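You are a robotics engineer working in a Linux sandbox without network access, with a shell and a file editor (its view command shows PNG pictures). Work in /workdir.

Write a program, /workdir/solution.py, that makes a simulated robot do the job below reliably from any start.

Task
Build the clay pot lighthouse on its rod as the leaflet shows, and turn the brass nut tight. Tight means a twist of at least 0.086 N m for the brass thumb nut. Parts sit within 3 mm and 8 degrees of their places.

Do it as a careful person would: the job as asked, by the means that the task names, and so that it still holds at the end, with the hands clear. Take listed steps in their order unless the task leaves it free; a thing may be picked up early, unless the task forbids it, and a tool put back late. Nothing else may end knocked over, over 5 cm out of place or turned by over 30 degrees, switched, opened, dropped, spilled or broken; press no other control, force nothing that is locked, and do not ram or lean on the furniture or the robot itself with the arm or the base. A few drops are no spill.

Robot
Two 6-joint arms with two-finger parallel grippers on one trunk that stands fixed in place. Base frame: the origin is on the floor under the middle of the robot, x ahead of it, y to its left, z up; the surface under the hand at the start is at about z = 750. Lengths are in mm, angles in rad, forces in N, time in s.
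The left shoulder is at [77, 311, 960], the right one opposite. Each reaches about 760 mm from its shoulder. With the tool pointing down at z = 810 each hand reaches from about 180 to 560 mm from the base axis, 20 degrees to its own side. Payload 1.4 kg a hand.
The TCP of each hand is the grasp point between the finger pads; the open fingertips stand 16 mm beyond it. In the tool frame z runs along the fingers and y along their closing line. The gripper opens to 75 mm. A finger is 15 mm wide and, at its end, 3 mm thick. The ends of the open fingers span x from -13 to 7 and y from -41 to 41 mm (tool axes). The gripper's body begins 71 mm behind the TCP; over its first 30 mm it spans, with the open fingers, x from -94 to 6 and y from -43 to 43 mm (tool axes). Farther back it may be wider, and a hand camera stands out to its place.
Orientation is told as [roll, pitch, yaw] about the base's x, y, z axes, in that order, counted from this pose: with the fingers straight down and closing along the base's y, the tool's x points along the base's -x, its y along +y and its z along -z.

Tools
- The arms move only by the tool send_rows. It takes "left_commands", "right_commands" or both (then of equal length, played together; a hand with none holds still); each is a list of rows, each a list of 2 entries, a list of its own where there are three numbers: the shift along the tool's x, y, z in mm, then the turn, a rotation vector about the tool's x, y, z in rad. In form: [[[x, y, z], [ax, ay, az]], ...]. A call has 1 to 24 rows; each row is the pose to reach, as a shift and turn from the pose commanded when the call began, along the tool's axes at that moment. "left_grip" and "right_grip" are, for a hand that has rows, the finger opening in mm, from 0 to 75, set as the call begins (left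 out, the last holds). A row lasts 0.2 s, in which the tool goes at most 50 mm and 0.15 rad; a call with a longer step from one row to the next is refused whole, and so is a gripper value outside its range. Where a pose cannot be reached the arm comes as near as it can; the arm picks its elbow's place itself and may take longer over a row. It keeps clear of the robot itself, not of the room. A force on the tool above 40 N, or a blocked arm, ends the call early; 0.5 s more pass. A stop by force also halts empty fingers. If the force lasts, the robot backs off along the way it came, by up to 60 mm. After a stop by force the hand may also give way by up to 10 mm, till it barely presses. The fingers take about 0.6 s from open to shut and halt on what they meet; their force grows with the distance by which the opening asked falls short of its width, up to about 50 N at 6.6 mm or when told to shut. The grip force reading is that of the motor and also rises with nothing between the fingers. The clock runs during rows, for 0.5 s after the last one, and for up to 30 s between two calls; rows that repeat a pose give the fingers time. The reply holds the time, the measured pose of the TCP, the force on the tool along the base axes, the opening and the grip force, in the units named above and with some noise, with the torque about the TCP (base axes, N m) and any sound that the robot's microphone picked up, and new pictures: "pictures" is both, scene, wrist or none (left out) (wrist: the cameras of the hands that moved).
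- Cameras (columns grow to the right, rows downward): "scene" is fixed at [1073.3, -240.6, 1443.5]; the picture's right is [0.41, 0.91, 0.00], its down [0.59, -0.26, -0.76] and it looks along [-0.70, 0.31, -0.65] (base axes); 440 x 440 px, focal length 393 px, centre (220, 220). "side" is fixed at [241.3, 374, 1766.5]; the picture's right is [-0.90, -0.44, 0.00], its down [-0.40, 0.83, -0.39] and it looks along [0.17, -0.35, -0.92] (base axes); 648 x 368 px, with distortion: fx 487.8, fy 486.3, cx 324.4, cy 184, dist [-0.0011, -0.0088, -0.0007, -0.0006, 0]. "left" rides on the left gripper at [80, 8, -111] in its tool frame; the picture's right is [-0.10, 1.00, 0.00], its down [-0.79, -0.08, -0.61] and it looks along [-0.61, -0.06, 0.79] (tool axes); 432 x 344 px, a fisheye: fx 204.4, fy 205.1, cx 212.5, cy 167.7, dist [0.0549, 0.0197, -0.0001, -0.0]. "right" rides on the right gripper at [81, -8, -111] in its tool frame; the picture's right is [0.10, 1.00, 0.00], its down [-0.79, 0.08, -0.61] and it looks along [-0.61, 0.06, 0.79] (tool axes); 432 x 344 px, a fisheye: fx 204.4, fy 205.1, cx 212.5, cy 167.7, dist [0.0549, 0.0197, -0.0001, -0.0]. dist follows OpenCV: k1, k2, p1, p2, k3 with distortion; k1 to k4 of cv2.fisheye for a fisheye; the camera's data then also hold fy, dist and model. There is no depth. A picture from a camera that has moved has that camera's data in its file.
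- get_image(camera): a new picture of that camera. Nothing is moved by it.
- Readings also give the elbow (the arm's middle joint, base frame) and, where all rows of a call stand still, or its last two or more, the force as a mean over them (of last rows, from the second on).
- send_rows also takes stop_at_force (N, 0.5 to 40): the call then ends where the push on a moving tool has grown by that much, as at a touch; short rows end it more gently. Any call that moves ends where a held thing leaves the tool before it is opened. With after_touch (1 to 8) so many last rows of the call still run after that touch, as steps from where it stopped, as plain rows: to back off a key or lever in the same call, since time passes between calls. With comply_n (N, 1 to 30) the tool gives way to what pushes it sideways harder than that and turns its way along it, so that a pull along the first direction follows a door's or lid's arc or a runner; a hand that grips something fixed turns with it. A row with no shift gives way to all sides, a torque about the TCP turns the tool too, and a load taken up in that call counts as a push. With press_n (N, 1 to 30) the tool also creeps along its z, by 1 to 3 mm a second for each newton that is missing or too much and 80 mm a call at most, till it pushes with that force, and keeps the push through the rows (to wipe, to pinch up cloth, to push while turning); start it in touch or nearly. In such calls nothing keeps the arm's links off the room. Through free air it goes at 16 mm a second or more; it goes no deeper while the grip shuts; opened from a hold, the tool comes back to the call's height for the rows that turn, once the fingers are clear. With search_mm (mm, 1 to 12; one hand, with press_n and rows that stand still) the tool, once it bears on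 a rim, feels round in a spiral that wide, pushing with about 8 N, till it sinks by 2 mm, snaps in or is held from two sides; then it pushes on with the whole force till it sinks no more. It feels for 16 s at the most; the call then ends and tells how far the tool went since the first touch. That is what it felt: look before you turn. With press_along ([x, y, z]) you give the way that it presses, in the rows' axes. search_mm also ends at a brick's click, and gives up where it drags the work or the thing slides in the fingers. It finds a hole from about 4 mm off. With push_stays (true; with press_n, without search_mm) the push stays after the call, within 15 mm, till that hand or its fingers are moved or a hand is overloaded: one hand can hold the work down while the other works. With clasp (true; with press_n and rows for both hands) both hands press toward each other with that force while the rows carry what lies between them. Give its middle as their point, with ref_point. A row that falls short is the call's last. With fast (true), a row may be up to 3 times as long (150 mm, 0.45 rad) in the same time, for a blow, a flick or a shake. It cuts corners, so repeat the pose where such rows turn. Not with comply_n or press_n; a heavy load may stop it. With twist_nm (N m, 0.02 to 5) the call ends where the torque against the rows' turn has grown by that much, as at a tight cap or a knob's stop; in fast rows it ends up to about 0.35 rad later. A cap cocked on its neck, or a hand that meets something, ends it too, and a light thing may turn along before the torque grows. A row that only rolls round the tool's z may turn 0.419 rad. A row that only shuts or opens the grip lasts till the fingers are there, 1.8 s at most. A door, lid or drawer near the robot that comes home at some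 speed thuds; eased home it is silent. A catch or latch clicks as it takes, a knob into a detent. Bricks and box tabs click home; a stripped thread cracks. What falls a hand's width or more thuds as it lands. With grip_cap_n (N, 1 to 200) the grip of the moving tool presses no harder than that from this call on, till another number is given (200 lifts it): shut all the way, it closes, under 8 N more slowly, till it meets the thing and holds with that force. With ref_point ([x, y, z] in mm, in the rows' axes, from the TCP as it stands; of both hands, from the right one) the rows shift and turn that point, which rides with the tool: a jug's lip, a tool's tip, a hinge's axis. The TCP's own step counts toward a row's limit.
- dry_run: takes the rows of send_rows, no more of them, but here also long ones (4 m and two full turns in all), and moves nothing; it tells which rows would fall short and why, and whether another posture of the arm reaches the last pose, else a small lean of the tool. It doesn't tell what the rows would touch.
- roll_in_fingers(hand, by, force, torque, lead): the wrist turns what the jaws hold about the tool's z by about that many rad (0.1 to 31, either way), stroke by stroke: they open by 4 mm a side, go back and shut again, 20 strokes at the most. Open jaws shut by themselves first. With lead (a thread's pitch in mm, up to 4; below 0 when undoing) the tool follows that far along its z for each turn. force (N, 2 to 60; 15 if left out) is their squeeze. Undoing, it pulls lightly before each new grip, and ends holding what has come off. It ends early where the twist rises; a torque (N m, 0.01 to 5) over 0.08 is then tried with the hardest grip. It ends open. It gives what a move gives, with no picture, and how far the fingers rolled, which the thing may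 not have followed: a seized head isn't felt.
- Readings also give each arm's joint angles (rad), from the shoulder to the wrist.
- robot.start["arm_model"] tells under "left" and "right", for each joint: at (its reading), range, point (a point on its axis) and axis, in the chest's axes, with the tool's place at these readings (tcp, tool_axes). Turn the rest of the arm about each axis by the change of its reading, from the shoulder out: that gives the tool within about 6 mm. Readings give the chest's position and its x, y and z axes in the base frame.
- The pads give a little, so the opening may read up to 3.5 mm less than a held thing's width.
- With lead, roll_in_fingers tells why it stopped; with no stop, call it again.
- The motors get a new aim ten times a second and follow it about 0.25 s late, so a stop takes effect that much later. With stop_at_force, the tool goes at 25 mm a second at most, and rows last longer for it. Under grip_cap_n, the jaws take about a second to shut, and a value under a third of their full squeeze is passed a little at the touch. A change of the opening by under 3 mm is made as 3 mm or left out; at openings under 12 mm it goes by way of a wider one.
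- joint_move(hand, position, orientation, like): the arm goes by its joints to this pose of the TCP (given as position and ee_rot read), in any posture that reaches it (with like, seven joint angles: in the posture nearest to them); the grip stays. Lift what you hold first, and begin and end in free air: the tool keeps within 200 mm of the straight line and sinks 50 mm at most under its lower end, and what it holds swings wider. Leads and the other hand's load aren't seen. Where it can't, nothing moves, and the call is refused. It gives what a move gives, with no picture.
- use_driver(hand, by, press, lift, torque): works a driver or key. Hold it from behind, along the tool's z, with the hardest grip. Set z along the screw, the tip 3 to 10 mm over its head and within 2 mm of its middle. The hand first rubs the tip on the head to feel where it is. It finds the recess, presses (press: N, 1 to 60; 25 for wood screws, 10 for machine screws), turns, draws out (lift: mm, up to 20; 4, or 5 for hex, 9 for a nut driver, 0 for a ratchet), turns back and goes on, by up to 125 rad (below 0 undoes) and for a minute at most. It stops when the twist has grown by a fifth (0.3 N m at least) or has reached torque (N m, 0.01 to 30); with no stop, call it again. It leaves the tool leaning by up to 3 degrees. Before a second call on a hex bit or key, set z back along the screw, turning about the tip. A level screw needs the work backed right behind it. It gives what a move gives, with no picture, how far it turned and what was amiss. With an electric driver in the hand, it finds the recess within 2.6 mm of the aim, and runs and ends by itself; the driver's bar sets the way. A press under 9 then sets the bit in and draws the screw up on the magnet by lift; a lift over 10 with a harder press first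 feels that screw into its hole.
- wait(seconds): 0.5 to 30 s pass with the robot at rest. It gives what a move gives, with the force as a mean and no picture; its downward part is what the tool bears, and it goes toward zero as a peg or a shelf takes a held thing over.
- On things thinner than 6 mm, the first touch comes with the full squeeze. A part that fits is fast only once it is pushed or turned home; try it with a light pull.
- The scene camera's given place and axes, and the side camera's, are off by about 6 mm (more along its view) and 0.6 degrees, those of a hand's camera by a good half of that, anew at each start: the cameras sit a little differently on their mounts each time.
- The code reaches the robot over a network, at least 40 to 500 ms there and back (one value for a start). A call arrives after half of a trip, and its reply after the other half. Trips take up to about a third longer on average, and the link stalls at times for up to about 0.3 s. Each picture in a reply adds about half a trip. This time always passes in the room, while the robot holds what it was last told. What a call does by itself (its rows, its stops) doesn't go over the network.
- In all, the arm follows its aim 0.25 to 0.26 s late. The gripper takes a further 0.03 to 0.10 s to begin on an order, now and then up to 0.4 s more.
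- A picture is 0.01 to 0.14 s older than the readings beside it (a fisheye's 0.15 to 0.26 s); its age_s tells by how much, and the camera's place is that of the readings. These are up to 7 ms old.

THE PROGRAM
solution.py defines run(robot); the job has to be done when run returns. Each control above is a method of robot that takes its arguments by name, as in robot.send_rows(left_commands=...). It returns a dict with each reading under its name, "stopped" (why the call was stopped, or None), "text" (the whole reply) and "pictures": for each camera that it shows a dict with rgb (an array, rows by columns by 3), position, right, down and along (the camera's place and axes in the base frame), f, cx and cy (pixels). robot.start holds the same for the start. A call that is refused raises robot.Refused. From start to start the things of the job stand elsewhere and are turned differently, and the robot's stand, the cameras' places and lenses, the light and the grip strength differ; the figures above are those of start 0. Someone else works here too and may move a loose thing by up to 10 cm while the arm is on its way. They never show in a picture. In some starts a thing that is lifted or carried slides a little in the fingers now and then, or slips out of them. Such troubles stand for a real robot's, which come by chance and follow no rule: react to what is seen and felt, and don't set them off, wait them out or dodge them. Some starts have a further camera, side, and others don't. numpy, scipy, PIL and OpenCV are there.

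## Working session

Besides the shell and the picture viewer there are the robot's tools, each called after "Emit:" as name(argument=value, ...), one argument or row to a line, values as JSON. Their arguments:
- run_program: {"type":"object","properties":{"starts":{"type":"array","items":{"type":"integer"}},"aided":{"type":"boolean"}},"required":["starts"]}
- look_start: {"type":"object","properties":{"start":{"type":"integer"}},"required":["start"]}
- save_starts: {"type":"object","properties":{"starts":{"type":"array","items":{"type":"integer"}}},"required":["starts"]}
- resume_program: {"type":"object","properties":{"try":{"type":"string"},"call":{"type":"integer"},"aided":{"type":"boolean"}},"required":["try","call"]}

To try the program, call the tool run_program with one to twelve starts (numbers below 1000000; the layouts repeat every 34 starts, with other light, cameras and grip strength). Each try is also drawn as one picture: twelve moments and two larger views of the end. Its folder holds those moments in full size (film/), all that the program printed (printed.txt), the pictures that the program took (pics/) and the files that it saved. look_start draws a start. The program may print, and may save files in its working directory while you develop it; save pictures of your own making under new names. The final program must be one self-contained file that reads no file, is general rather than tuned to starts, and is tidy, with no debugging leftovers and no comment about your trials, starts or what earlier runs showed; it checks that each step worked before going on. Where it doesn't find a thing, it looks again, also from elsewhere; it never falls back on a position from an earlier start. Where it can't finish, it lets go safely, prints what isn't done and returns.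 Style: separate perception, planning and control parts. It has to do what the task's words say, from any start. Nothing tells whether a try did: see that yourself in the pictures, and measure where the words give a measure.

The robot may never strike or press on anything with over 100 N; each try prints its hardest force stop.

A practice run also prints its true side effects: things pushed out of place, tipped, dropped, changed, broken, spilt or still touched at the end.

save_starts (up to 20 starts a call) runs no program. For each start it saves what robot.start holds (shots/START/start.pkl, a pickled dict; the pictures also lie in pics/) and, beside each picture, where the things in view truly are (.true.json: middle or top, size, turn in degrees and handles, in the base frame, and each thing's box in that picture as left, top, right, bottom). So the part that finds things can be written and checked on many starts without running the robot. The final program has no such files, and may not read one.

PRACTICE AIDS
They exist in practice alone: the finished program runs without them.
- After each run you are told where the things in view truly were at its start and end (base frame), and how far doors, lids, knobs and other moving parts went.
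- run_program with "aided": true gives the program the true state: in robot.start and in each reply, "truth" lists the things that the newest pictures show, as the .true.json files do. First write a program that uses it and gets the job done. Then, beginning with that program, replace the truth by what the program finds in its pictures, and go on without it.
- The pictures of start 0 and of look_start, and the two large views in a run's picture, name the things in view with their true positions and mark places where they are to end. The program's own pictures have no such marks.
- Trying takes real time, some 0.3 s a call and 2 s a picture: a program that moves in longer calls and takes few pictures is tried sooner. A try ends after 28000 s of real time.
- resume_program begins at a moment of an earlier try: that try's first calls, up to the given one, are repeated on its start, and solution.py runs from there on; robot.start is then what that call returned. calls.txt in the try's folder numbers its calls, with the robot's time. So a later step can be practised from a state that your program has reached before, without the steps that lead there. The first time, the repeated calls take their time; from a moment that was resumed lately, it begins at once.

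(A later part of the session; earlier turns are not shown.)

```bash
cd /workdir && cat src/8_build.py
```

```text
GENTLE_SQUEEZE, FULL_SQUEEZE = 15, 200
EMPTY = 12.0       # fingers that have closed this far hold no part
HIGH_FLOOR, LOW_FLOOR = BOARD_TOP + ROD_TOP + 12, BOARD_TOP + 65


class Pilot:
    """Takes the arms from place to place by clear ways."""

    def __init__(self, arms, planner):
        self.arms, self.planner, self.world = arms, planner, arms.world

    def space(self, hand, floor=None, ignore=(), opening=None):
        world = self.world
        return Space(world, hand, opening or world.opening[hand], ignore, world.joints(OTHER[hand]), floor)

    def _go(self, hand, tools, floor, opening=None):
        space = self.space(hand, floor, opening=opening)
        for goal in self.world.solve(hand, np.reshape(tools[:5], (-1, 4, 4))):
            if joint_room(goal) > 0 and space.clearance(goal) > 0:
                way = space.route(self.world.joints(hand), goal)
                if way is not None:
                    self.arms.glide(hand, way[1:], opening=opening)
                    return True
        return False

    def travel(self, hand, tools, floor=None, opening=None):
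        """Go to the first of these poses to which there is a clear way, if need be after the other arm has left."""
        if not self._go(hand, tools, floor, opening):
            self.rest(OTHER[hand], np.array(tools[:1]), floor)
            if not self._go(hand, tools, floor, opening):
                raise Trouble(f"there is no clear way for the {hand} arm")

    def rest(self, hand, busy=None, floor=None):
        self._go(hand, self.planner.rest_poses(hand, busy), floor)

    def make_room(self, hand, busy):
        """Send the other arm away if it stands near where this one is going to work."""
        other = OTHER[hand]
        space = Space(self.world, other, FULL_OPENING, SHAPES, self.world.solve(hand, busy))
        if space.clearance(self.world.joints(other)) < 12:
            self.rest(other, busy)

    def post_observer(self, hand, busy):
        """Bring the other hand's camera to where it sees the rod from the side."""
        other = OTHER[hand]
        posts, here = self.planner.observe_from(other, busy), self.world.pose(other)
        there = any(travel(difference(post, here)) < 30 for post in posts[:4])
        if not there and not self._go(other, posts, None, FULL_OPENING):
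            self.make_room(hand, busy)


class Scout:
    """Gets the pictures that perception needs."""

    def __init__(self, robot, eyes, pilot):
        self.robot, self.eyes, self.pilot, self.world = robot, eyes, pilot, eyes.world
        self.fixed_cameras = [camera for camera in robot.start["pictures"] if camera not in HANDS]
        self.overview = []       # the views of the last look round, while nothing has changed

    def picture(self, camera):
        return self.robot.get_image(camera=camera)["pictures"][camera]

    def look(self, *cameras, first=()):
        """Take pictures in, fitting the named bodies first; gives their views."""
        views = [self.eyes.view(camera, self.picture(camera)) for camera in cameras]
        for view in views:
            self.eyes.revisit(view)
            self.eyes.track(view, first)
        return views

    def sight(self, *cameras, first):
        """Take pictures in; gives the names of the bodies seen."""
        return seen_in(self.look(*cameras, first=first))

    def _look_round(self, targets, floor):
        """Pictures of the places given for each free hand, with the readings of their time."""
        shots = []
        for hand in [hand for hand in targets if not self.world.parts_on(hand)]:
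            for target, roll in zip(targets[hand], itertools.cycle((0, 22, -22))):
                tools = self.pilot.planner.look_at(hand, target, floor, roll * DEG)
                with suppress(Trouble):
                    if len(tools):
                        self.pilot.travel(hand, tools, floor, FULL_OPENING)
                        shots.append((hand, self.picture(hand), dict(self.world.reading)))
            self.pilot.rest(hand, floor=floor)
        return shots + [(camera, self.picture(camera), dict(self.world.reading)) for camera in self.fixed_cameras]

    def _views(self, shots):
        views = []
        for camera, picture, readings in shots:
            for hand in HANDS:
                self.world.set_reading(hand, readings[hand])
            views.append(self.eyes.view(camera, picture))
        return views

    def survey(self):
        """Find the board, learn the errors of arms and cameras, and find all parts."""
        eyes, world = self.eyes, self.world
        for hand in HANDS:
            raised = shift(*world.pose(hand)[:2, 3], HIGH_FLOOR + 70) @ attitude(0, 20 * DEG)
            self.pilot.arms.line(hand, raised, opening=FULL_OPENING)
        views = [eyes.view(camera, self.picture(camera)) for camera in self.fixed_cameras]
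        if not eyes.find_board(views):
            views += [eyes.view(hand, self.picture(hand)) for hand in HANDS]
            if not eyes.find_board(views):
                raise Trouble("the board is not to be seen")
        eyes.calibrate(views)
        shots = self._look_round(self.pilot.planner.survey_targets(1.0), HIGH_FLOOR)
        for hand in HANDS:
            pictures = [picture for camera, picture, _ in shots if camera == hand]
            if not pictures:
                raise Trouble(f"the {hand} hand cannot look at the board")
            eyes.fit_fingers(hand, [self.robot.start["pictures"][hand]] + pictures)
        views = self._views(shots)
        for hand in HANDS:
            eyes.learn_arm([view for view in views if view.hand == hand])
        self.overview = self._views(shots)
        eyes.calibrate(self.overview)
        eyes.search([BASE], self.overview)
        if BASE not in world.shape:
            self.find(BASE)
        eyes.calibrate(self.overview)
        eyes.search(eyes.astray(), self.overview)
        eyes.calibrate(self.overview)

    def _search(self, name, views, least):
        names = [name] if name == BASE else list(dict.fromkeys([name] + self.eyes.astray()))
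        found = self.eyes.search(names, views, least)
        LOG("found", {name: self.world.pose(name)[:3, 2:].T.round(1).tolist() for name in found})
        return name in found

    def find(self, name, near=None, closely=False):
        """Look for a body from ever more places, and at first round where it was."""
        self.overview = []
        if not closely and self._search(name, self.look(*self.fixed_cameras, *HANDS), SURE_MERIT):
            return
        planner, floor = self.pilot.planner, HIGH_FLOOR if name == BASE else LOW_FLOOR
        rounds = [] if near is None else [({hand: [near] for hand in HANDS}, SURE_MERIT)]
        rounds.append((planner.survey_targets(1.0), (SURE_MERIT + LEAST_MERIT) / 2))
        rounds.append((planner.survey_targets(1.5), LEAST_MERIT))
        for targets, least in rounds:
            self.overview = self._views(self._look_round(targets, floor))
            self.eyes.calibrate(self.overview)
            if self._search(name, self.overview, least):
                return
        raise DeadEnd(f"the {name} is not to be found")

    def inspect(self, part):
        """See anew from several sides how a part stands or lies."""
        last = self.world.middle(part)
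        self.eyes.lose(part.name)
        self.find(part.name, near=last, closely=True)

    def check_base(self, seen):
        """Whether the base is still in its place, given the bodies just seen; if not, it is looked for."""
        if BASE in seen or BASE in self.sight(*self.fixed_cameras, first=[BASE]):
            return True
        self.find(BASE, near=self.world.pose(BASE)[:3, 3])
        return False


class Picker:
    """Takes parts from the board and leaves them there."""

    def __init__(self, scout):
        self.scout, self.eyes, self.world, self.pilot = scout, scout.eyes, scout.world, scout.pilot
        self.arms, self.planner = self.pilot.arms, self.pilot.planner

    def choose(self, part):
        """A grasp of the part or, where there is none, of a neighbour that is in the way."""
        grasp = self.planner.fetch(part) or self.planner.make_way(part)
        if grasp is None:
            self.scout.inspect(part)
            raise DeadEnd(f"no hand can take the {part.name} where it is")
        LOG(f"grasp {grasp.part.name} {grasp.hand} lean {np.degrees(np.arccos(-grasp.hold[2, 2])):.0f} cost {grasp.cost:.1f} open {grasp.opening:.0f} relay {grasp.set_down is not None} at {grasp.tool[:3, 3].round()} z {grasp.tool[:3, 2].round(1)}")
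        return grasp

    def pick(self, part):
        """Lift the part or its neighbour; gives the grasp, or None if things were not as planned."""
        if part.name in self.eyes.tumbled and not self.scout.overview and not self._is_at_rod(part):
            self.scout.inspect(part)
            return None
        grasp = self.choose(part)
        try:
            if not self._approach(grasp):
                return None
            self._take(grasp)
        except Trouble:
            self.planner.failed.append(grasp)
            raise
        self.planner.failed.clear()
        return grasp

    def _approach(self, grasp):
        """Bring the hand over the part and see whether it stands as planned."""
        world, part, hand, hover = self.world, grasp.part, grasp.hand, hover_over(grasp.tool)
        self.pilot.make_room(hand, np.array([grasp.tool, hover]))
        self.pilot.travel(hand, [hover, shift(z=35) @ hover], opening=grasp.opening)
        views = self.scout.look("scene", hand, first=[part.name])
        if not self.eyes.confirm(part.name, views[1], views[:1] + self.scout.overview):
            last = world.middle(part)
            world.forget(part.name)
            self.planner.failed.append(grasp)
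            self.scout.find(part.name, near=last)
            return False
        if self.eyes.astray() and self.eyes.search(self.eyes.astray(), views, SURE_MERIT):
            return False
        change = difference(grasp.on(world.pose(part.name)).tool, grasp.tool)
        return length(change[:3]) < 9 and length(change[3:]) < 9 * DEG

    def _close_round(self, grasp):
        """Come down round the part and close, gently at first; gives its pose in the hand."""
        world, arms, name, hand = self.world, self.arms, grasp.part.name, grasp.hand

        def error():
            return difference(grasp.on(world.pose(name)).tool, world.pose(hand))[:3]

        arms.line(hand, shift(z=6) @ grasp.on(world.pose(name)).tool, pace=14)
        (view,) = self.scout.look(hand, first=[name])
        if self.eyes.misses[name]:
            world.loosen(name, spread((5, 5, 0), 0))
            self.eyes.fit_body(view, name)
        LOG("at grasp", error().round(1), name in view.seen)
        if length(error() + (0, 0, 6)) > 11:
            raise Trouble(f"the {name} is not between the fingers")
        arms.settle(hand, error, 1.2, 1.2)
        if arms.fell_short and length(error()) > 4:
            raise Trouble(f"the {hand} hand does not get round the {name}")
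        held = inverse(world.pose(hand)) @ grasp.on(world.pose(name)).pose
        for squeeze in (GENTLE_SQUEEZE, FULL_SQUEEZE):
            arms.grip(hand, 0, squeeze)
            LOG("width", world.opening[hand], "error", error().round(1))
            if abs(world.opening[hand] - grasp.width) > 3.5 + 0.08 * grasp.width:
                raise Trouble(f"the fingers did not close on the {name} as they should")
        return squared_up(grasp.part, held)

    def _take(self, grasp):
        world, arms, part, hand = self.world, self.arms, grasp.part, grasp.hand
        try:
            held = self._close_round(grasp)
        except Trouble:
            world.loosen(part.name, spread((6, 6, 0), 0))
            self.eyes.tumbled.add(part.name)
            self.scout.overview = []
            arms.line(hand, hover_over(world.pose(hand)), pace=20, opening=grasp.opening, wait=True)
            raise
        world.put(part.name, world.pose(hand) @ held, spread((1.2, 0.6, 1.2), (1.5, 2, 1.5)), hand)
        self._lift(hand, part, LIFT)
        self.check_hold(hand, part)

    def _is_at_rod(self, part):
        return length(self.world.middle(part)[:2] - self.world.pose(BASE)[:2, 3]) < 30

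    def _lift(self, hand, part, rise):
        """Raise a held part so far, and off the rod if it is on it."""
        if self._is_at_rod(part):
            rise = BOARD_TOP + rod_heights(part)[0] - self.world.pose(part.name)[2, 3]
        if rise > 3:
            self.arms.line(hand, shift(z=rise) @ self.world.pose(hand), pace=16)

    def check_hold(self, hand, part):
        if self.world.opening[hand] < EMPTY:
            raise Trouble(f"the {part.name} has slipped out of the fingers")

    def see_held(self, hand, part, cameras):
        """Measure how the part sits in the fingers, where it may have slid; gives the bodies seen."""
        self.check_hold(hand, part)
        self.world.loosen(part.name, spread((1.5, 0.3, 1.5), (1, 3, 1)))
        first = [part.name] + [below.name for below in self.world.parts_on(BASE) if below.seat > ROD_TOP - 60]
        views = self.scout.look(*cameras, first=first)
        if part.name in views[0].seen:
            return seen_in(views)
        for wider in (1, 2):
            self.world.loosen(part.name, wider * spread((4, 0.7, 4), (2, 8, 2)))
            if self.eyes.fit_body(views[0], part.name):
                LOG("slid in the fingers")
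                return self.scout.sight(*cameras, first=first)
        raise Trouble(f"the {part.name} is not to be seen in the fingers")

    def set_down(self, grasp):
        """Leave the held part on the board as planned."""
        world, arms, part, hand = self.world, self.arms, grasp.part, grasp.hand
        tool = grasp.set_down @ grasp.hold
        self.pilot.make_room(hand, np.array([tool, hover_over(tool)]))
        self.pilot.travel(hand, [shift(z=LIFT) @ tool, shift(z=LIFT + 30) @ tool])
        with suppress(Trouble):
            self.see_held(hand, part, [hand])
        self.check_hold(hand, part)
        tool, left = self.planner.landing(part, grasp.set_down, hand)
        LOG("set down", part.name, left[:3, 2:].T.round(1), difference(tool, grasp.set_down @ grasp.hold).round(2))
        arms.line(hand, shift(z=2) @ tool, pace=14)
        arms.settle(hand, lambda: tool[:3, 3] - world.pose(hand)[:3, 3], 3, 1)
        left = shift(*(world.pose(hand)[:2, 3] - tool[:2, 3])) @ left
        arms.grip(hand, grasp.opening)
        world.put(part.name, left, spread((4, 4, 0.4), (3, 3, 8) if left[2, 2] < 0.9 else 0.2))
        self.eyes.tumbled.add(part.name)
        self.scout.overview = []
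        arms.line(hand, hover_over(world.pose(hand)), pace=20)

    def empty_hands(self):
        """Put down what a hand still holds after a failed step, or look for it if it has fallen."""
        world, arms = self.world, self.arms
        for hand, part in [(hand, part) for hand in HANDS for part in world.parts_on(hand)]:
< truncated lines 306-393 >
...HER[hand]))
                miss = self.bore_error(part, entry - 5)
                LOG("seen past", miss.round(1))
                if miss[2] > 4 and length(miss[:2]) < 4.5:
                    return
            self.move_to(hand, part, entry + 3, pace=8)
            self.world.loosen(BASE, spread((5, 5, 0), 0))
            self.scout.look(*self.scout.fixed_cameras, first=[BASE])
        raise Trouble(f"the rod does not find the hole of the {part.name}")

    def let_go(self, hand, part, height):
        """Open the fingers; the part is to come to rest on the rod with its foot at this height."""
        world = self.world
        shove = length(self.bore_error(part, height)[:2])      # the rod may have gone aside with the part
        self.arms.grip(hand, open_width(part.width))
        if world.opening[hand] < open_width(part.width) - 5:       # the fingers have caught in something
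            self.arms.grip(hand, part.width + 6)
            self.arms.line(hand, shift(z=12) @ world.pose(hand), pace=6)
            self.arms.grip(hand, open_width(part.width))
        world.put(part.name, world.pose(BASE) @ shift(z=height), spread((1.2, 1.2, 3), (2, 2, 0)), BASE)
        world.loosen(BASE, max(shove / 2, 4) * spread((1, 1, 0), 0))

    def lower(self, hand, part, spin):
        """Slide the threaded part down as far as the hand clears the rod, and leave it there."""
        world, arms = self.world, self.arms
        height, tool = self.planner.lowest_on_rod(hand, part, spin)
        start, way = world.pose(hand), difference(tool, world.pose(hand))
        stages = int(np.ceil(max(-way[2], 0) / 30))
        with suppress(Trouble):      # wherever the part sticks or the hand is stopped, the rod guides it home
            for stage in range(stages):
                aim = nudged(start, way * (stage + 1) / stages)
                arms.line(hand, aim, pace=12)
                if length(difference(aim, world.pose(hand))[:3]) > 12:
                    break
            LOG("lowered", self.bore_error(part, part.seat).round(1), "short", height - part.seat, arms.reply[hand + "_force"])
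            if self.bore_error(part, height)[2] > -12:
                arms.settle(hand, lambda: UP * np.minimum(self.bore_error(part, height - 0.5), 0), 1, 1.5)
        self.let_go(hand, part, part.seat)
        arms.line(hand, backed_off(world.pose(hand)), pace=22)

    def check_seat(self, hand, part, height):
        """See that the part is on the rod with its foot no higher than this."""
        world = self.world
        for wider in (0, 0, 25):
            world.loosen(part.name, spread((0, 0, wider), 0))
            seen = self.scout.sight(hand, OTHER[hand], first=[BASE, part.name])
            if self.scout.check_base(seen) and part.name in seen:
                LOG("seat", ((pose := inverse(world.pose(BASE)) @ world.pose(part.name))[:3, 3] - (0, 0, part.seat)).round(1), np.degrees(pose[:2, 2]).round(1), [n in seen for n in (part.name, BASE)], "base", world.pose(BASE)[:2, 3].round(1))
                foot = world.pose(part.name)[2, 3] - BOARD_TOP
                if foot < part.seat - 8:       # this is a look-alike farther down
                    break
                if foot < height + 7:
                    return
                self.scout.eyes.tumbled.add(part.name)
                world.put(part.name, world.pose(part.name), spread(2, 3))
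                raise Trouble(f"the {part.name} has not slid down to its place")
        self.scout.eyes.lose(part.name)
        raise Trouble(f"the {part.name} is not to be seen on the rod")

    def mount(self, hand, part):
        spin = self.bring_over_rod(hand, part)
        self.thread(hand, part, spin)
        self.lower(hand, part, spin)
        self.check_seat(hand, part, part.seat)


PITCH, NUT_RESTS = 1.0, ROD_TOP - 2      # the thread's lead, and the height at which the nut meets it
TIGHT_TWIST = 0.086                      # N m
TWIST_PER_LAG = 0.17 / DEG               # N m for each rad by which the soft wrist trails its aim
HOLD_DOWN = 14.0                         # N on the nut, so that the tower does not spin along
SINK = 0.2                               # mm by which the arm gives, beyond what its motors read, for each N


class NutTurner:
    """Starts the nut on the rod and turns it down, stroke by stroke, till it is tight."""

    def __init__(self, stacker):
        self.stacker, self.scout, self.world, self.pilot = stacker, stacker.scout, stacker.world, stacker.pilot
        self.arms, self.planner = stacker.arms, stacker.planner
        self.turned = 0.0

    def orbit(self, height, spins, hold=NUT_HOLD):
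        return list(self.planner.on_rod(height, np.asarray(spins), hold))

    @staticmethod
    def spins(first, last, step=6.5 * DEG):
        return np.linspace(first, last, int(abs(last - first) / step) + 2)[1:]

    @property
    def height(self):
        return self.world.pose(NUT.name)[2, 3] - BOARD_TOP

    def _set_on(self, hand, spin):
        """Lower the held nut till the pictures show it on the rod's tip."""
        stacker = self.stacker
        for _ in range(3):
            stacker.align(hand, NUT, spin, 2 * UP)      # its thread catches at the first touch
            stacker.move_to(hand, NUT, NUT_RESTS - 3, pace=3)
            LOG("nut felt", stacker.bore_error(NUT, NUT_RESTS).round(1))
            stacker.picker.see_held(hand, NUT, (hand, OTHER[hand]))
            miss = stacker.bore_error(NUT, NUT_RESTS)
            LOG("nut seen", miss.round(1))
            if length(miss[:2]) < 3 and miss[2] > -3.5:
                return
            stacker.move_to(hand, NUT, rod_heights(NUT)[1] + 3, pace=8)
        raise Trouble("the nut does not come onto the rod's tip")

    def mount(self, hand):
        """Set the held nut on the rod and give it a first turn before letting go."""
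        world, stacker = self.world, self.stacker
        spin = stacker.bring_over_rod(hand, NUT)
        self._set_on(hand, spin)
        hold, spins = self.planner.hold_of(hand, NUT), self.spins(spin, spin - 100 * DEG)
        joints = world.solve(hand, np.array(self.orbit(NUT_RESTS, spins, hold)))
        clear = self.pilot.space(hand, ignore=SHAPES).clearance(np.nan_to_num(joints)) > 15
        spins = np.r_[spin, spins[np.cumprod(clear & (joint_room(joints) > 0.12)) > 0]]
        LOG("nut down", stacker.bore_error(NUT, NUT_RESTS).round(1), "first turn", np.degrees(spin - spins[-1]).round())
        tools = self.orbit(NUT_RESTS - 2.3, np.r_[spins, spins[-1]], hold)
        self.arms.press_through(hand, tools, [3] * len(spins) + [0])
        self.turned = 0.0
        stacker.let_go(hand, NUT, NUT_RESTS)
        self.arms.line(hand, shift(z=14) @ world.pose(hand), pace=10)
        stacker.check_seat(hand, NUT, NUT_RESTS)

    def _take_station(self):
        """Bring a hand over the nut; gives it with the two ends of its stroke."""
        for _ in range(3):
            hand, left, right = self.planner.nut_station()
            LOG("sweep", hand, np.degrees([left, right]).round())
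            if left - right < 25 * DEG:
                raise Trouble("no hand can turn the nut")
            busy = np.array(self.orbit(NUT_RESTS, np.linspace(left, right, 7)[[3, 0, 1, 2, 4, 5, 6]]))
            self.pilot.post_observer(hand, busy)
            self.pilot.travel(hand, self.orbit(NUT_RESTS + 30, [left]), opening=open_width(NUT.width))
            if self.scout.check_base(self.scout.sight(OTHER[hand], hand, first=[BASE, NUT.name])):
                return hand, left, right
        raise Trouble("the tower is not to be seen")

    def _swing_back(self, hand, at, left, *then):
        poses = self.orbit(self.height + 9, [at]) + self.orbit(self.height + 13, self.spins(at, left))
        self.arms.line(hand, *poses, *then, pace=9, opening=NUT.width + 20, wait=True)

    def _regrip(self, hand, at, left, squeeze):
        """Swing the open hand back over the nut, come down round it by sight and close."""
        world, arms = self.world, self.arms

        def error():
            return (self.orbit(self.height, [left])[0] - world.pose(hand))[:3, 3]

        self._swing_back(hand, at, left, *self.orbit(self.height + 1, [left]))
        world.loosen(BASE, spread((3, 3, 0), 0))
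        world.loosen(NUT.name, spread((0.2, 0.2, 0.3), (0.5, 0.5, 0)))
        seen = self.scout.sight(OTHER[hand], hand, first=[BASE, NUT.name])
        LOG("regrip", error().round(1), "nut", (inverse(world.pose(BASE)) @ world.pose(NUT.name))[:3, 3].round(1), [n in seen for n in (NUT.name, BASE)], "base", world.pose(BASE)[:2, 3].round(1))
        if not seen & {BASE, NUT.name}:
            raise Trouble("the nut is not to be seen between the fingers")
        arms.settle(hand, error, 1.2, 2.0)
        arms.grip(hand, 0, squeeze)
        if abs(world.opening[hand] - NUT.width) > 4.5:
            raise Trouble("the fingers did not close on the nut")

    def _run_down(self, hand, left, right):
        """Spin the nut down its free thread, drawing the tower back where it wanders; gives the hand's last turn."""
        world, at = self.world, left
        home = world.pose(BASE)[:2, 3]
        while self.turned < 2 * np.pi * (NUT_RESTS - NUT.seat) / PITCH:
            self._regrip(hand, at, left, GENTLE_SQUEEZE)
            descent = PITCH * (left - right) / (2 * np.pi)
            drift = np.r_[np.clip(0.5 * (home - world.pose(BASE)[:2, 3]), -3, 3), -descent]
            tools = self.orbit(self.height - 0.3, self.spins(left, right))
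            self.arms.line(hand, *(shift(*drift * (k + 1) / len(tools)) @ tool for k, tool in enumerate(tools)))
            world.anchor[NUT.name] = shift(z=-descent) @ world.anchor[NUT.name]
            self.turned, at = self.turned + left - right, right
        return at

    def _twists(self, hand, left, right, height, push):
        """Turn in four steps while pressing down; yields each one's twist, from the motors and the wrist's lag."""
        arms = self.arms
        height -= SINK * push
        arms.press_through(hand, self.orbit(height, [left] * 5), np.linspace(0, push, 6)[1:])
        stops = np.linspace(left, right, 5)
        for first, last in zip(stops, stops[1:]):
            spins = self.spins(first, last, 5 * DEG)
            arms.press_through(hand, self.orbit(height, spins), [push] * len(spins))
            lag = difference(self.world.pose(hand), self.orbit(height, [last])[0])[5]
            yield last, np.array([arms.reply[hand + "_moment"][2], TWIST_PER_LAG * lag])

    def _pull_tight(self, hand, at, left, right):
        """Turn on till the twist stays well over what is asked, as its readings are rough."""
        self._swing_back(hand, at, left)
        idle = [twist for _, twist in self._twists(hand, left, right, self.height + 13, 0)]
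        LOG("free", np.array(idle).T.round(2).tolist())
        at, proofs = right, 0
        for _ in range(36):
            self._regrip(hand, at, left, FULL_SQUEEZE)
            before, height, firmest = 0.0, self.height, 0.0
            for (at, twist), offset in zip(self._twists(hand, left, right, height, HOLD_DOWN), idle):
                now = min(twist - offset)
                LOG("twist", (twist - offset).round(2), self.arms.reply[hand + "_force"][2])
                before, firmest = now, max(firmest, min(before, now))
                if firmest > 2.3 * TIGHT_TWIST:
                    proofs += 1
                    break
            easing = np.linspace(HOLD_DOWN, 0, 4)[1:]
            self.arms.press_through(hand, self.orbit(height - SINK * HOLD_DOWN, [at] * len(easing)), easing)
            proofs += firmest > 1.4 * TIGHT_TWIST
            if proofs >= 2:
                return
        raise Trouble("the nut does not come tight")

    def _lift_off(self, hand):
        self.arms.line(hand, shift(z=30) @ self.world.pose(hand), pace=12, opening=open_width(NUT.width), wait=True)

    def tighten(self):
        """Run the nut down its thread, then turn it tight while pressing the tower on the board."""
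        hand, left, right = self._take_station()
        middle, half = (left + right) / 2, min((left - right) / 2, 45 * DEG)
        try:
            self._pull_tight(hand, self._run_down(hand, left, right), middle + half, middle - half)
        except Trouble:
            self._lift_off(hand)
            if self.scout.check_base(self.scout.sight(hand, OTHER[hand], first=[BASE])):
                self.stacker.check_seat(hand, NUT, NUT_RESTS)
            raise
        self._lift_off(hand)


class Builder:
    """Carries the job out step by step and tries a failed step again."""

    TRIES = 22

    def __init__(self, robot):
        eyes = Perception(robot.start)
        self.world = eyes.world
        self.pilot = Pilot(Arms(robot, self.world), Planner(self.world))
        self.scout = Scout(robot, eyes, self.pilot)
        self.picker = Picker(self.scout)
        self.stacker = Stacker(self.picker)
        self.turner = NutTurner(self.stacker)

    def step(self):
        """Do the next thing that is due; True once the nut is tight."""
        self.picker.empty_hands()
        part = self.world.due()
        if part is None:
            self.turner.tighten()
            return True
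        if part.name not in self.world.shape:
            self.scout.find(part.name)
        elif grasp := self.picker.pick(part):
            if grasp.set_down is not None:
                self.picker.set_down(grasp)
            elif part is NUT:
                self.turner.mount(grasp.hand)
            else:
                self.stacker.mount(grasp.hand, part)
        return False

    def build(self):
        self.scout.survey()
        tries, reason = Counter(), "the part does not come within reach"
        while tries[self.world.due()] < self.TRIES:
            tries[self.world.due()] += 1
            try:
                if self.step():
                    return
            except MISHAPS as trouble:
                reason = trouble
                tries[self.world.due()] += 4 * isinstance(trouble, DeadEnd)
                LOG("TROUBLE", trouble)
        raise Trouble(reason)

    def stand_clear(self):
        """Leave whatever is held in a safe place and draw both arms back."""
        if "board" not in self.world.shape:
            return
        for _ in range(3):
            with suppress(*MISHAPS):
                self.picker.empty_hands()
        for hand in HANDS:
            with suppress(*MISHAPS):
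                self.pilot.rest(hand, floor=None if BASE in self.world.shape else HIGH_FLOOR)


def run(robot):
    builder = Builder(robot)
    try:
        builder.build()
        print("The lighthouse is built and its nut is tight.")
    except MISHAPS as trouble:
        missing = [part.name for part in PARTS if part not in builder.world.parts_on(BASE)]
        print(f"Not done: {trouble}. Not on the rod: {', '.join(missing) or 'nothing'}. The nut is not tight.")
    builder.stand_clear()
```

```bash
cd /workdir && cat src/6_plan.py
```

```text
# =============================================================================
# Planning
# =============================================================================

HOVER = 55.0           # the hand looks at a part from this far before it takes it
LIFT = 45.0
TRAVEL_MARGIN = 24.0
ARMS_APART = 45.0      # the robot stops an arm that comes nearer to the other
BODY_APART = 4.0       # or whose hand, as the motors read it, comes nearer to its own body
FLIP = turn(X, np.pi)
NUT_HOLD = shift(-3.5, 0, 15.6) @ attitude(0, 42 * DEG)


class Space:
    """All that one arm has to keep clear of, with its fingers at one opening."""

    def __init__(self, world, hand, opening, ignore=(), other_joints=None, floor=None, fingers=True, tight=False):
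        self.world, self.hand, self.floor = world, hand, floor
        balls = np.vstack(on_fingers(FINGER_BALLS, opening)) if fingers else np.zeros((0, 4))
        self.tips = np.flatnonzero(balls[:, 2] >= 0)
        board = world.pose("board")
        self.to_board = inverse(board)
        self.things = [(box, inverse(board @ shift(x=20 * tight) @ pose)) for box, pose in SURROUNDINGS]
        self.things += [(PLATFORM, np.eye(4))] + [(ARM_FOOT, inverse(ARM_FEET[side])) for side in HANDS]
        self.rims = np.vstack([*on_fingers(FINGER_RIM, opening), PALM_RIM])
        for name in world.shape.keys() & SHAPES.keys() - set(ignore):
            shape, pose = SHAPES[name], world.pose(name)
            if world.parent[name] == hand:
                middle = place(inverse(world.pose(hand)) @ pose, shape.middle)[0]
                balls = np.vstack([balls, np.r_[middle, shape.extent]])
            else:
                self.things += [(shape, inverse(pose))] + [(ROD, inverse(pose))] * (name == BASE)
        self.balls, self.other = balls, None
        if other_joints is not None:
            frames = world.links(OTHER[hand], np.reshape(other_joints, (-1, 6)))
            centres, radii = arm_balls(frames)
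            paw = place(frames[-1], np.array([(-8, 0, -5), (-20, 30, -38), (-20, -30, -38)], float))
            self.other = (np.concatenate([centres, paw], 1).reshape(-1, 3),
                          np.tile(np.r_[radii, 42, 32, 32], len(paw)) + ARMS_APART)

    def gaps(self, joints):
        """The distance to each obstacle (last axis); the fingertips may come 9 mm nearer to the ground."""
        frames = self.world.links(self.hand, joints)
        centres, radii = arm_balls(frames)
        points = np.concatenate([place(frames[-1], self.balls[:, :3]), centres[..., 4:, :]], -2)
        radii = np.r_[self.balls[:, 3], radii[4:]]
        over_floor = points[..., 2] - (self.floor or TABLE_TOP)
        ground = np.minimum(over_floor, BOARD_SLAB.distance(place(self.to_board, points)))
        ground[..., self.tips] += 9
        gaps = [ground] + [shape.distance(place(to_thing, points)) for shape, to_thing in self.things]
        if self.other is not None:
            centres, others = self.other
            squares = np.sum(points ** 2, -1)[..., None] + np.sum(centres ** 2, 1) - 2 * points @ centres.T
            gaps.append(np.min(np.sqrt(np.abs(squares)) - others, -1))
        return np.stack([np.min(gap - radii, -1) for gap in gaps] + [self._gap_to_body(joints)], -1)

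    def _gap_to_body(self, joints):
        """How much nearer to its own body the robot would let the hand come."""
        tool = link_frames(SHOULDER[self.hand], joints)[-1]
        camera = (tool @ CAMERA_CENTRE)[..., :3]
        to_camera = np.minimum(PLATFORM.distance(camera), ARM_FOOT.distance(camera - ARM_FEET[self.hand][:3, 3]))
        return np.minimum(PLATFORM.distance(place(tool, self.rims)).min(-1), to_camera - CAMERA_RADIUS) - BODY_APART

    def clearance(self, joints):
        return self.gaps(joints).min(-1)

    def cost(self, tools, wanted=14.0, least=3.0):
        """For sequences of tool poses (last axis but two): inf if unfit, else a cost for tight spots."""
        joints = self.world.solve(self.hand, tools)
        room = joint_room(joints).min(-1)
        cost = np.where(room > 0.04, np.square(np.maximum(0.3 - room, 0) / 0.12), np.inf)
        fit = np.isfinite(cost)
        if fit.any():
            gap = self.clearance(joints[fit]).min(-1)
            cost[fit] += np.where(gap > least, np.square(np.maximum(wanted - gap, 0) / 4), np.inf)
        return cost

    def _spare_joints(self, ends):
        """Joints for poses to go by: over and behind both ends of a way, and all over the arm's range."""
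        side = SIDE[self.hand]
        near = itertools.product(ends, (0, 50, 120, 200), (0, 50, 110))
        far = itertools.product((340, 430, 510), (-40, 90, 220, 350, 480), (900, 1000, 1080), (-40, 10))
        tools = [shift(z=up) @ end @ shift(z=-back) for end, up, back in near]
        tools += [shift(x, y * side, z) @ attitude(heading * side * DEG, 42 * DEG) for x, y, z, heading in far]
        joints = self.world.solve(self.hand, np.array(tools))
        return joints[joint_room(joints) > 0.06]

    def route(self, start, goal):
        """Joint waypoints from start to goal: the shortest clear way over a set of spare poses."""
        ends = self.world.links(self.hand, np.array([start, goal]))[-1]
        at_ends = self.gaps(np.array([start, goal])) - 1

        def is_clear(joints):
            """Near an end, the way may pass about as close to a thing as that end does."""
            tools = self.world.links(self.hand, joints)[-1]
            from_ends = length(tools[..., None, :3, 3] - ends[:, :3, 3])[..., None]
            needed = np.min(at_ends + 0.2 * from_ends - 2 * (from_ends > 1), -2)
            return np.all(self.gaps(joints) >= np.minimum(needed, TRAVEL_MARGIN), -1)

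        spare = self._spare_joints(ends)
        nodes = np.vstack([start, goal, spare[is_clear(spare)]])
        spans = length((nodes[:, None] - nodes) * (450, 400, 330, 200, 170, 110))
        graph, checked = spans + 40, set()
        for _ in range(400):
            before = dijkstra(graph, indices=0, return_predecessors=True)[1]
            if before[1] < 0:
                break
            way = [1]
            while way[0] != 0:
                way.insert(0, before[way[0]])
            for a, b in set(zip(way, way[1:])) - checked:
                if not is_clear(np.linspace(nodes[a], nodes[b], int(spans[a, b] / 12) + 3)).all():
                    graph[a, b] = graph[b, a] = 0
                    break
                checked.add((a, b))
            else:
                return nodes[way]
        return None


@dataclass
class Grasp:
    part: Part
    hand: str
    pose: np.ndarray       # the part's; one with like ends may be taken as standing on its other end
    hold: np.ndarray       # the tool's pose in the part's frame
    width: float           # of the part between the fingers
    opening: float         # of the fingers on their way down
    cost: float
    set_down: np.ndarray = None    # where the part is to be left, if it is not built in at once

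    @property
    def tool(self):
        return self.pose @ self.hold

    def on(self, pose):
        """The same grasp on the part at a newly seen pose."""
        if self.part.reversible and pose[:3, 2] @ self.pose[:3, 2] < 0:
            pose = pose @ turned_over(self.part)
        return replace(self, pose=spun_like(pose, self.pose))


def turned_over(part):
    return shift(z=part.shape.height) @ FLIP


def open_width(width, tight=False):
    return min(width + (17 if tight else 28), FULL_OPENING)


def is_endwise(hold):
    """Whether the fingers close along the part's axis."""
    return abs(hold[2, 1]) > 0.7


def suits_rod(hold):
    """Whether a part that is held so has its hole free and the wide side of the fingers above it."""
    return not is_endwise(hold) and hold[2, 0] < 0.4


def squared_up(part, held):
    """The pose in the hand into which the closing fingers bring a part."""
    axis = held[:3, 2] * ((0, 1, 0) if is_endwise(inverse(held)) else (1, 0, 1))
    return pose_along(axis, place(held, part.shape.middle)[0] * (1, 0, 1)) @ shift(*-part.shape.middle)


def hover_over(tool):
    """The pose from which the hand comes down on a grasp."""
    pose = tool.copy()
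    pose[..., :3, 3] += HOVER * unit((0, 0, 1.6) - tool[..., :3, 2])
    return pose


def backed_off(tool, distance=60.0):
    """The pose to which the open hand draws back from the rod."""
    pose = tool.copy()
    pose[..., :3, 3] += (0, 0, 14) - distance * unit(tool[..., :3, 2] * (1, 1, 0))
    return pose


def rod_heights(part):
    """Heights of the part's foot over the board: clear over the rod, just before it enters, and home."""
    return ROD_TOP + 20 + part.shape.extent - part.shape.height / 2, ROD_TOP + 5 - part.bore, part.seat


class Planner:
    """Chooses grasps, ways and places to look from."""

    HEADINGS = np.arange(-180, 180, 7.5) * DEG

    def __init__(self, world):
        self.world = world
        self.failed = []      # grasps that have not worked; others are tried first

    def on_rod(self, height, spin, hold):
        """The tool's pose when the part that it holds is on the rod's axis."""
        return shift(*self.world.pose(BASE)[:2, 3], BOARD_TOP + height) @ turn(Z, spin) @ hold

    def hold_of(self, hand, part):
        """The tool's pose in the held part's frame, turned so that the hand heads along its x."""
        hold = inverse(self.world.pose(part.name)) @ self.world.pose(hand)
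        return turn(Z, np.pi / 2 - np.arctan2(hold[1, 1], hold[0, 1])) @ hold

    def lowest_on_rod(self, hand, part, spin):
        """The least height of a held part's foot at which the hand clears the rod, and the tool's pose there."""
        heights = part.seat + np.arange(1.5, 30, 2)
        tools = np.array([self.on_rod(height, spin, self.hold_of(hand, part)) for height in heights])
        space = Space(self.world, hand, part.width, ignore=[part.name], fingers=False)
        clear = np.isfinite(space.cost(tools[:, None], least=0.5))
        # The fingers stay over wider parts below, in which they might catch as they open.
        for below in self.world.parts_on(BASE):
            if below.shape.profile[-1, 0] > part.width / 2:
                clear &= place(tools, FINGER_CORNERS)[..., 2].min(-1) > BOARD_TOP + below.seat + below.shape.height + 7
        lowest = clear.argmax() if clear.any() else -1
        return heights[lowest], tools[lowest]

    def mount_poses(self, part, spin, hold, short=0.0):
        """The tool's poses over the rod, on its way down to so far short of the seat, and drawn back."""
        top, entry, seat = rod_heights(part)
        end = max(min(seat + short, entry - 17), seat)
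        poses = [self.on_rod(height, spin, hold) for height in (top, entry, (entry + end) / 2, end)]
        return np.stack(poses + [backed_off(poses[-1])], -3)

    def mount_spin(self, hand, part, hold):
        """The best turn about the rod for a held part, how far short of its seat it is let go, and the cost."""
        space = Space(self.world, hand, part.width, ignore=[part.name], fingers=False)
        for short in (0, 8, 16, 26):
            poses = self.mount_poses(part, self.HEADINGS, hold, short)
            cost = space.cost(poses, wanted=8, least=1.5) + short / 4
            if np.isfinite(cost.min()):
                break
        # The other hand's camera judges best what this one's cannot if the two look across each other.
        ahead = unit(poses[:, 0, :2, 2])
        from_other = unit(self.world.pose(BASE)[:2, 3] - SHOULDER[OTHER[hand]][:2, 3])
        cost += 3 * np.square(np.maximum(ahead @ from_other, 0))
        if part is NUT:       # it needs room for a first turn, and a level finger hides it from the other hand
            for steps in (3, 6, 9):
                cost += 3 * np.isinf(np.roll(cost, steps))
            cost += 25 * (hold[2, 2] > -0.4)
        return self.HEADINGS[cost.argmin()], short, cost.min()

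    @staticmethod
    def _holds(part):
        """Widths at which a part can be held, each with holds and their costs; the spin about its axis is left open."""
        backs = (0, 4, 8, 11)

        def across(leans, grip):
            for lean, back in itertools.product(leans, backs):
                cosine, sine = np.cos(lean * DEG), np.sin(lean * DEG)
                height = grip + max(16 - back, 0) * max(cosine, 0) + 6.5 * abs(sine)
                off = abs(lean - part.lean)
                cost = min((off / 9) ** 2, 4 + off / 15) + ((back - part.back) / 6) ** 2
                yield shift(z=height) @ attitude(0, lean * DEG) @ shift(z=-back), cost

        yield part.width, list(across(np.r_[-20:28:8, 28:76:4, 80:112:8], part.grip))
        odd_leans = np.r_[112:176:8] if part.reversible else np.r_[112:176:8, -160:-40:16]
        yield 2 * part.shape.radius - 1, list(across(odd_leans, part.reversible * (part.shape.height / 2 - 6)))
        if part.reversible:
            endwise = shift(*part.shape.middle) @ turn(X, np.pi / 2)
            yield part.shape.height, [(endwise @ shift(z=-back), 8 + (back / 6) ** 2) for back in backs]

    def _grasp_costs(self, hand, tools, space, tight):
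        stages = np.stack([tools, hover_over(tools), shift(z=LIFT) @ tools], 1)
        wrist = np.nan_to_num(self.world.solve(hand, tools)[:, 4:])
        cost = space.cost(stages, least=4 if tight else 8) + 8 * tight
        eyes = (stages[:, 1] @ self.world.anchor[hand + " camera"])[:, :3, 3]
        cost += 15 * (PLATFORM.distance(np.linspace(eyes, tools[:, :3, 3], 10)).min(0) < 8)      # it blocks the view
        for failed in self.failed:
            apart = length((tools - failed.tool)[:, :3].swapaxes(1, 2)) @ (0, 60, 120, 1)
            cost += 15 * np.exp(-np.square(apart / 50)) * (failed.hand == hand)
        return cost + np.square(tools[:, 2, 1] / 0.25) + 0.5 * np.sum(wrist ** 2, 1)

    def grasps(self, part, pose, tight=False):
        """For each hand and way to hold the part, the best grasp of it at this pose; cheapest first."""
        poses, found = [pose, pose @ turned_over(part)][:1 + part.reversible], []
        for (width, ways), hand, taken in itertools.product(self._holds(part), HANDS, poses):
            holds, own_cost = map(np.array, zip(*ways))
            spun, opening = turn(Z, self.HEADINGS) @ holds[:, None], open_width(width, tight)
            tools = taken @ spun
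            from_above = (tools[..., 2, 2] < -0.3) & (np.abs(tools[..., 2, 1]) < 0.5)
            if from_above.any():
                space = Space(self.world, hand, opening, ignore=[part.name], tight=tight)
                cost = np.full(from_above.shape, np.inf)
                cost[from_above] = self._grasp_costs(hand, tools[from_above], space, tight)
                found += [Grasp(part, hand, taken, spun[k, row.argmin()], width, opening, row.min() + own_cost[k])
                          for k, row in enumerate(cost) if np.isfinite(row.min())]
        if not tight and min((grasp.cost for grasp in found), default=np.inf) > 8:
            found += self.grasps(part, pose, tight=True)
        return sorted(found, key=lambda grasp: grasp.cost)

    def direct(self, part, pose):
        """The best grasp with which the part can go straight onto the rod."""
        best = None
        for grasp in self.grasps(part, pose):
            if best and grasp.cost > best.cost:
                break
            grasp.cost += self.mount_spin(grasp.hand, part, grasp.hold)[2] if suits_rod(grasp.hold) else np.inf
            if grasp.cost < (best.cost if best else np.inf):
                best = grasp
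        return best

    def free_spots(self, part):
        """Clear places on the board, those that are handy for both arms first."""
        world = self.world
        local = [(x, y, 0) for x in np.arange(-120, 121, 30) for y in np.arange(-300, 301, 30)]
        spots = place(world.pose("board"), np.array(local, float))
        gaps = np.full(len(spots), 110.0)
        for name in world.shape.keys() & SHAPES.keys() - {part.name}:
            if world.parent[name] is None:
                gaps = np.minimum(gaps, SHAPES[name].distance(place(inverse(world.pose(name)), spots)))
        reach = np.max([length(spots[:, :2] - SHOULDER[hand][:2, 3]) for hand in HANDS], 0)
        order = np.argsort(np.maximum(reach, 480) + 3 * np.maximum(370 - spots[:, 0], 0) - 1.5 * gaps)
        return [spots[k] for k in order if gaps[k] > part.shape.extent + 30]

    def set_downs(self, grasp, spot):
        """Poses in which a held part can be left at a spot, each with its cost; upright ones first."""
        shape = grasp.part.shape
        space = Space(self.world, grasp.hand, grasp.opening, ignore=[grasp.part.name])
        for lean in [lean for lean in shape.resting_leans() if lean < 2.1]:
            for heading in (np.arange(-180, 180, 30) * DEG if lean > 0 else [0]):
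                poses = (shift(*spot[:2], BOARD_TOP + shape.depth(lean)) @ turn(Z, heading) @ turn(Y, lean)
                         @ turn(Z, self.HEADINGS) @ shift(*-shape.middle))
                tools = poses @ grasp.hold
                cost = space.cost(np.stack([tools, hover_over(tools), shift(z=LIFT) @ tools], 1), least=7)
                cost += np.square(tools[:, 2, 1] / 0.25)
                if np.isfinite(cost.min()):
                    yield poses[cost.argmin()], cost.min()

    def landing(self, part, pose, hand):
        """The poses of the tool and of its part that leave the part as planned, however it sits in the fingers."""
        held = self.world.pose(part.name)
        pose = spun_like(pose, held)
        return pose @ inverse(held) @ self.world.pose(hand), pose

    def put_aside(self, grasp):
        """The grasp with a free place at which to leave its part; None if there is none."""
        for spot in self.free_spots(grasp.part)[::2]:
            for pose, _ in self.set_downs(grasp, spot):
                return replace(grasp, set_down=pose)
        return None

    def fetch(self, part):
        """A grasp that builds the part in, or else one that moves it to where that can be done."""
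        pose = self.world.pose(part.name)
        best = self.direct(part, pose)
        if best and best.cost < 14:
            return best
        grasps = self.grasps(part, pose)
        grasps = [grasp for grasp in grasps if not best or grasp.cost + 10 < best.cost]
        firsts = [grasp for hand in HANDS for grasp in [grasp for grasp in grasps if grasp.hand == hand][:2]]
        for spot, first in itertools.product(self.free_spots(part)[:24:3], firsts):
            for put, cost in sorted(self.set_downs(first, spot), key=lambda entry: entry[1])[:4]:
                second = self.direct(part, put)
                if second and first.cost + cost + second.cost + 6 < (best.cost if best else np.inf):
                    best = replace(first, cost=first.cost + cost + second.cost + 6, set_down=put)
                    if cost + second.cost < 11:
                        return best
        return best or next(filter(None, map(self.put_aside, firsts)), None)

    def make_way(self, part):
        """A grasp that takes a close neighbour of the part away."""
        world = self.world
        gaps = {other: length(world.middle(other) - world.middle(part)) - other.shape.extent - part.shape.extent
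                for other in world.parts_on(None) if other is not part}
        for other in sorted(gaps, key=gaps.get):
            if gaps[other] < 90:
                for grasp in filter(None, map(self.put_aside, self.grasps(other, world.pose(other.name))[:3])):
                    return grasp
        return None

    def survey_targets(self, reach):
        """Places all over the board, for each hand the nearest ones from one side to the other."""
        local = [(x * reach, y * reach, 0) for y in (-250, 0, 250) for x in (-95, 105)]
        places, targets = place(self.world.pose("board"), np.array(local, float)), {}
        for hand in HANDS:
            nearest = places[np.argsort(length(places - SHOULDER[hand][:3, 3]))[:5]]
            bearings = np.arctan2(nearest[:, 1] - SHOULDER[hand][1, 3], nearest[:, 0])
            targets[hand] = nearest[np.argsort(SIDE[hand] * bearings)]
        return targets

    def viewpoints(self, hand, target, aside, distances, heights):
        """Tool poses whose camera sees the target about so far aside of the way that the fingers point."""
        heading, distance, height = np.array(list(itertools.product(self.HEADINGS[::2], distances, heights))).T
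        sight = np.arctan2(distance, height)
        lean = np.clip(sight - aside, 16 * DEG, 56 * DEG)
        tools = attitude(heading, lean)
        eyes = target + np.c_[-distance * np.cos(heading), -distance * np.sin(heading), height]
        tools[:, :3, 3] = eyes - tools[:, :3, :3] @ self.world.anchor[hand + " camera"][:3, 3]
        return tools, np.hypot(distance, height) + 400 * np.abs(sight - aside - lean)

    def look_at(self, hand, target, floor, roll=0.0):
        """Poses from which to look down at a place, the nearest first."""
        tools, distance = self.viewpoints(hand, target, 14 * DEG, np.arange(60, 620, 40), np.arange(140, 440, 35))
        tools = tools @ turn(Z, roll)
        space = Space(self.world, hand, FULL_OPENING, floor=floor)
        cost = space.cost(tools[:, None], wanted=40, least=30) + distance / 25
        return tools[np.argsort(cost)[:np.isfinite(cost).sum()]]

    def observe_from(self, hand, busy):
        """Poses from which to watch the rod's tip while the other hand works at the busy poses."""
        world, tip = self.world, place(self.world.pose(BASE), np.array([0, 0, ROD_TOP]))[0]
        tools, distance = self.viewpoints(hand, tip, 32 * DEG, np.arange(230, 560, 40), (40, 90, 140))
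        space = Space(world, hand, FULL_OPENING, other_joints=world.solve(OTHER[hand], busy))
        across = np.abs(unit(tools[:, :2, 2]) @ unit(busy[0, :2, 1]))
        cost = space.cost(tools[:, None], wanted=32, least=16) + distance / np.maximum(across, 0.2) ** 2 / 60
        return tools[np.argsort(cost)[:np.isfinite(cost).sum()]]

    def rest_poses(self, hand, busy=None):
        """Poses on the arm's own side, out of the other hand's way."""
        tools = np.array([shift(x, y * SIDE[hand], 1060) @ attitude(heading * SIDE[hand] * DEG, 30 * DEG)
                          for x, y, heading in ((360, 380, -10), (330, 470, 10), (250, 560, 40))])
        others = None if busy is None else self.world.solve(OTHER[hand], busy)
        cost = Space(self.world, hand, FULL_OPENING, other_joints=others).cost(tools[:, None], wanted=40)
        return tools[np.argsort(cost, kind="stable")[:np.isfinite(cost).sum()]]

    def _nut_sweep(self, hand):
        """The widest span of turns about the rod, from its left end to its right, that the hand can make."""
        space = Space(self.world, hand, NUT.width, ignore=[NUT.name], fingers=False)
        tools = np.stack([self.on_rod(height, self.HEADINGS, NUT_HOLD) for height in (NUT.seat - 4, ROD_TOP + 16)], 1)
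        joints = self.world.solve(hand, tools)
        fit = (space.cost(tools, least=12) < 3) & np.all(np.abs(np.nan_to_num(joints[..., 4])) < 1.15, 1)
        runs = [list(group) for good, group in itertools.groupby(range(len(fit)), lambda k: fit[k]) if good]
        if not runs:
            return 0.0, 0.0
        widest = self.HEADINGS[max(runs, key=len)]
        middle, half = widest.mean(), min(np.ptp(widest) / 2, 65 * DEG)
        return middle + half, middle - half

    def nut_station(self):
        """The hand that turns the nut best, and the ends of its stroke."""
        def worth(station):
            hand, left, right = station
            return left - right - 1e-3 * length((self.world.pose(BASE) - SHOULDER[hand])[:2, 3])

        return max([(hand, *self._nut_sweep(hand)) for hand in HANDS], key=worth)
```

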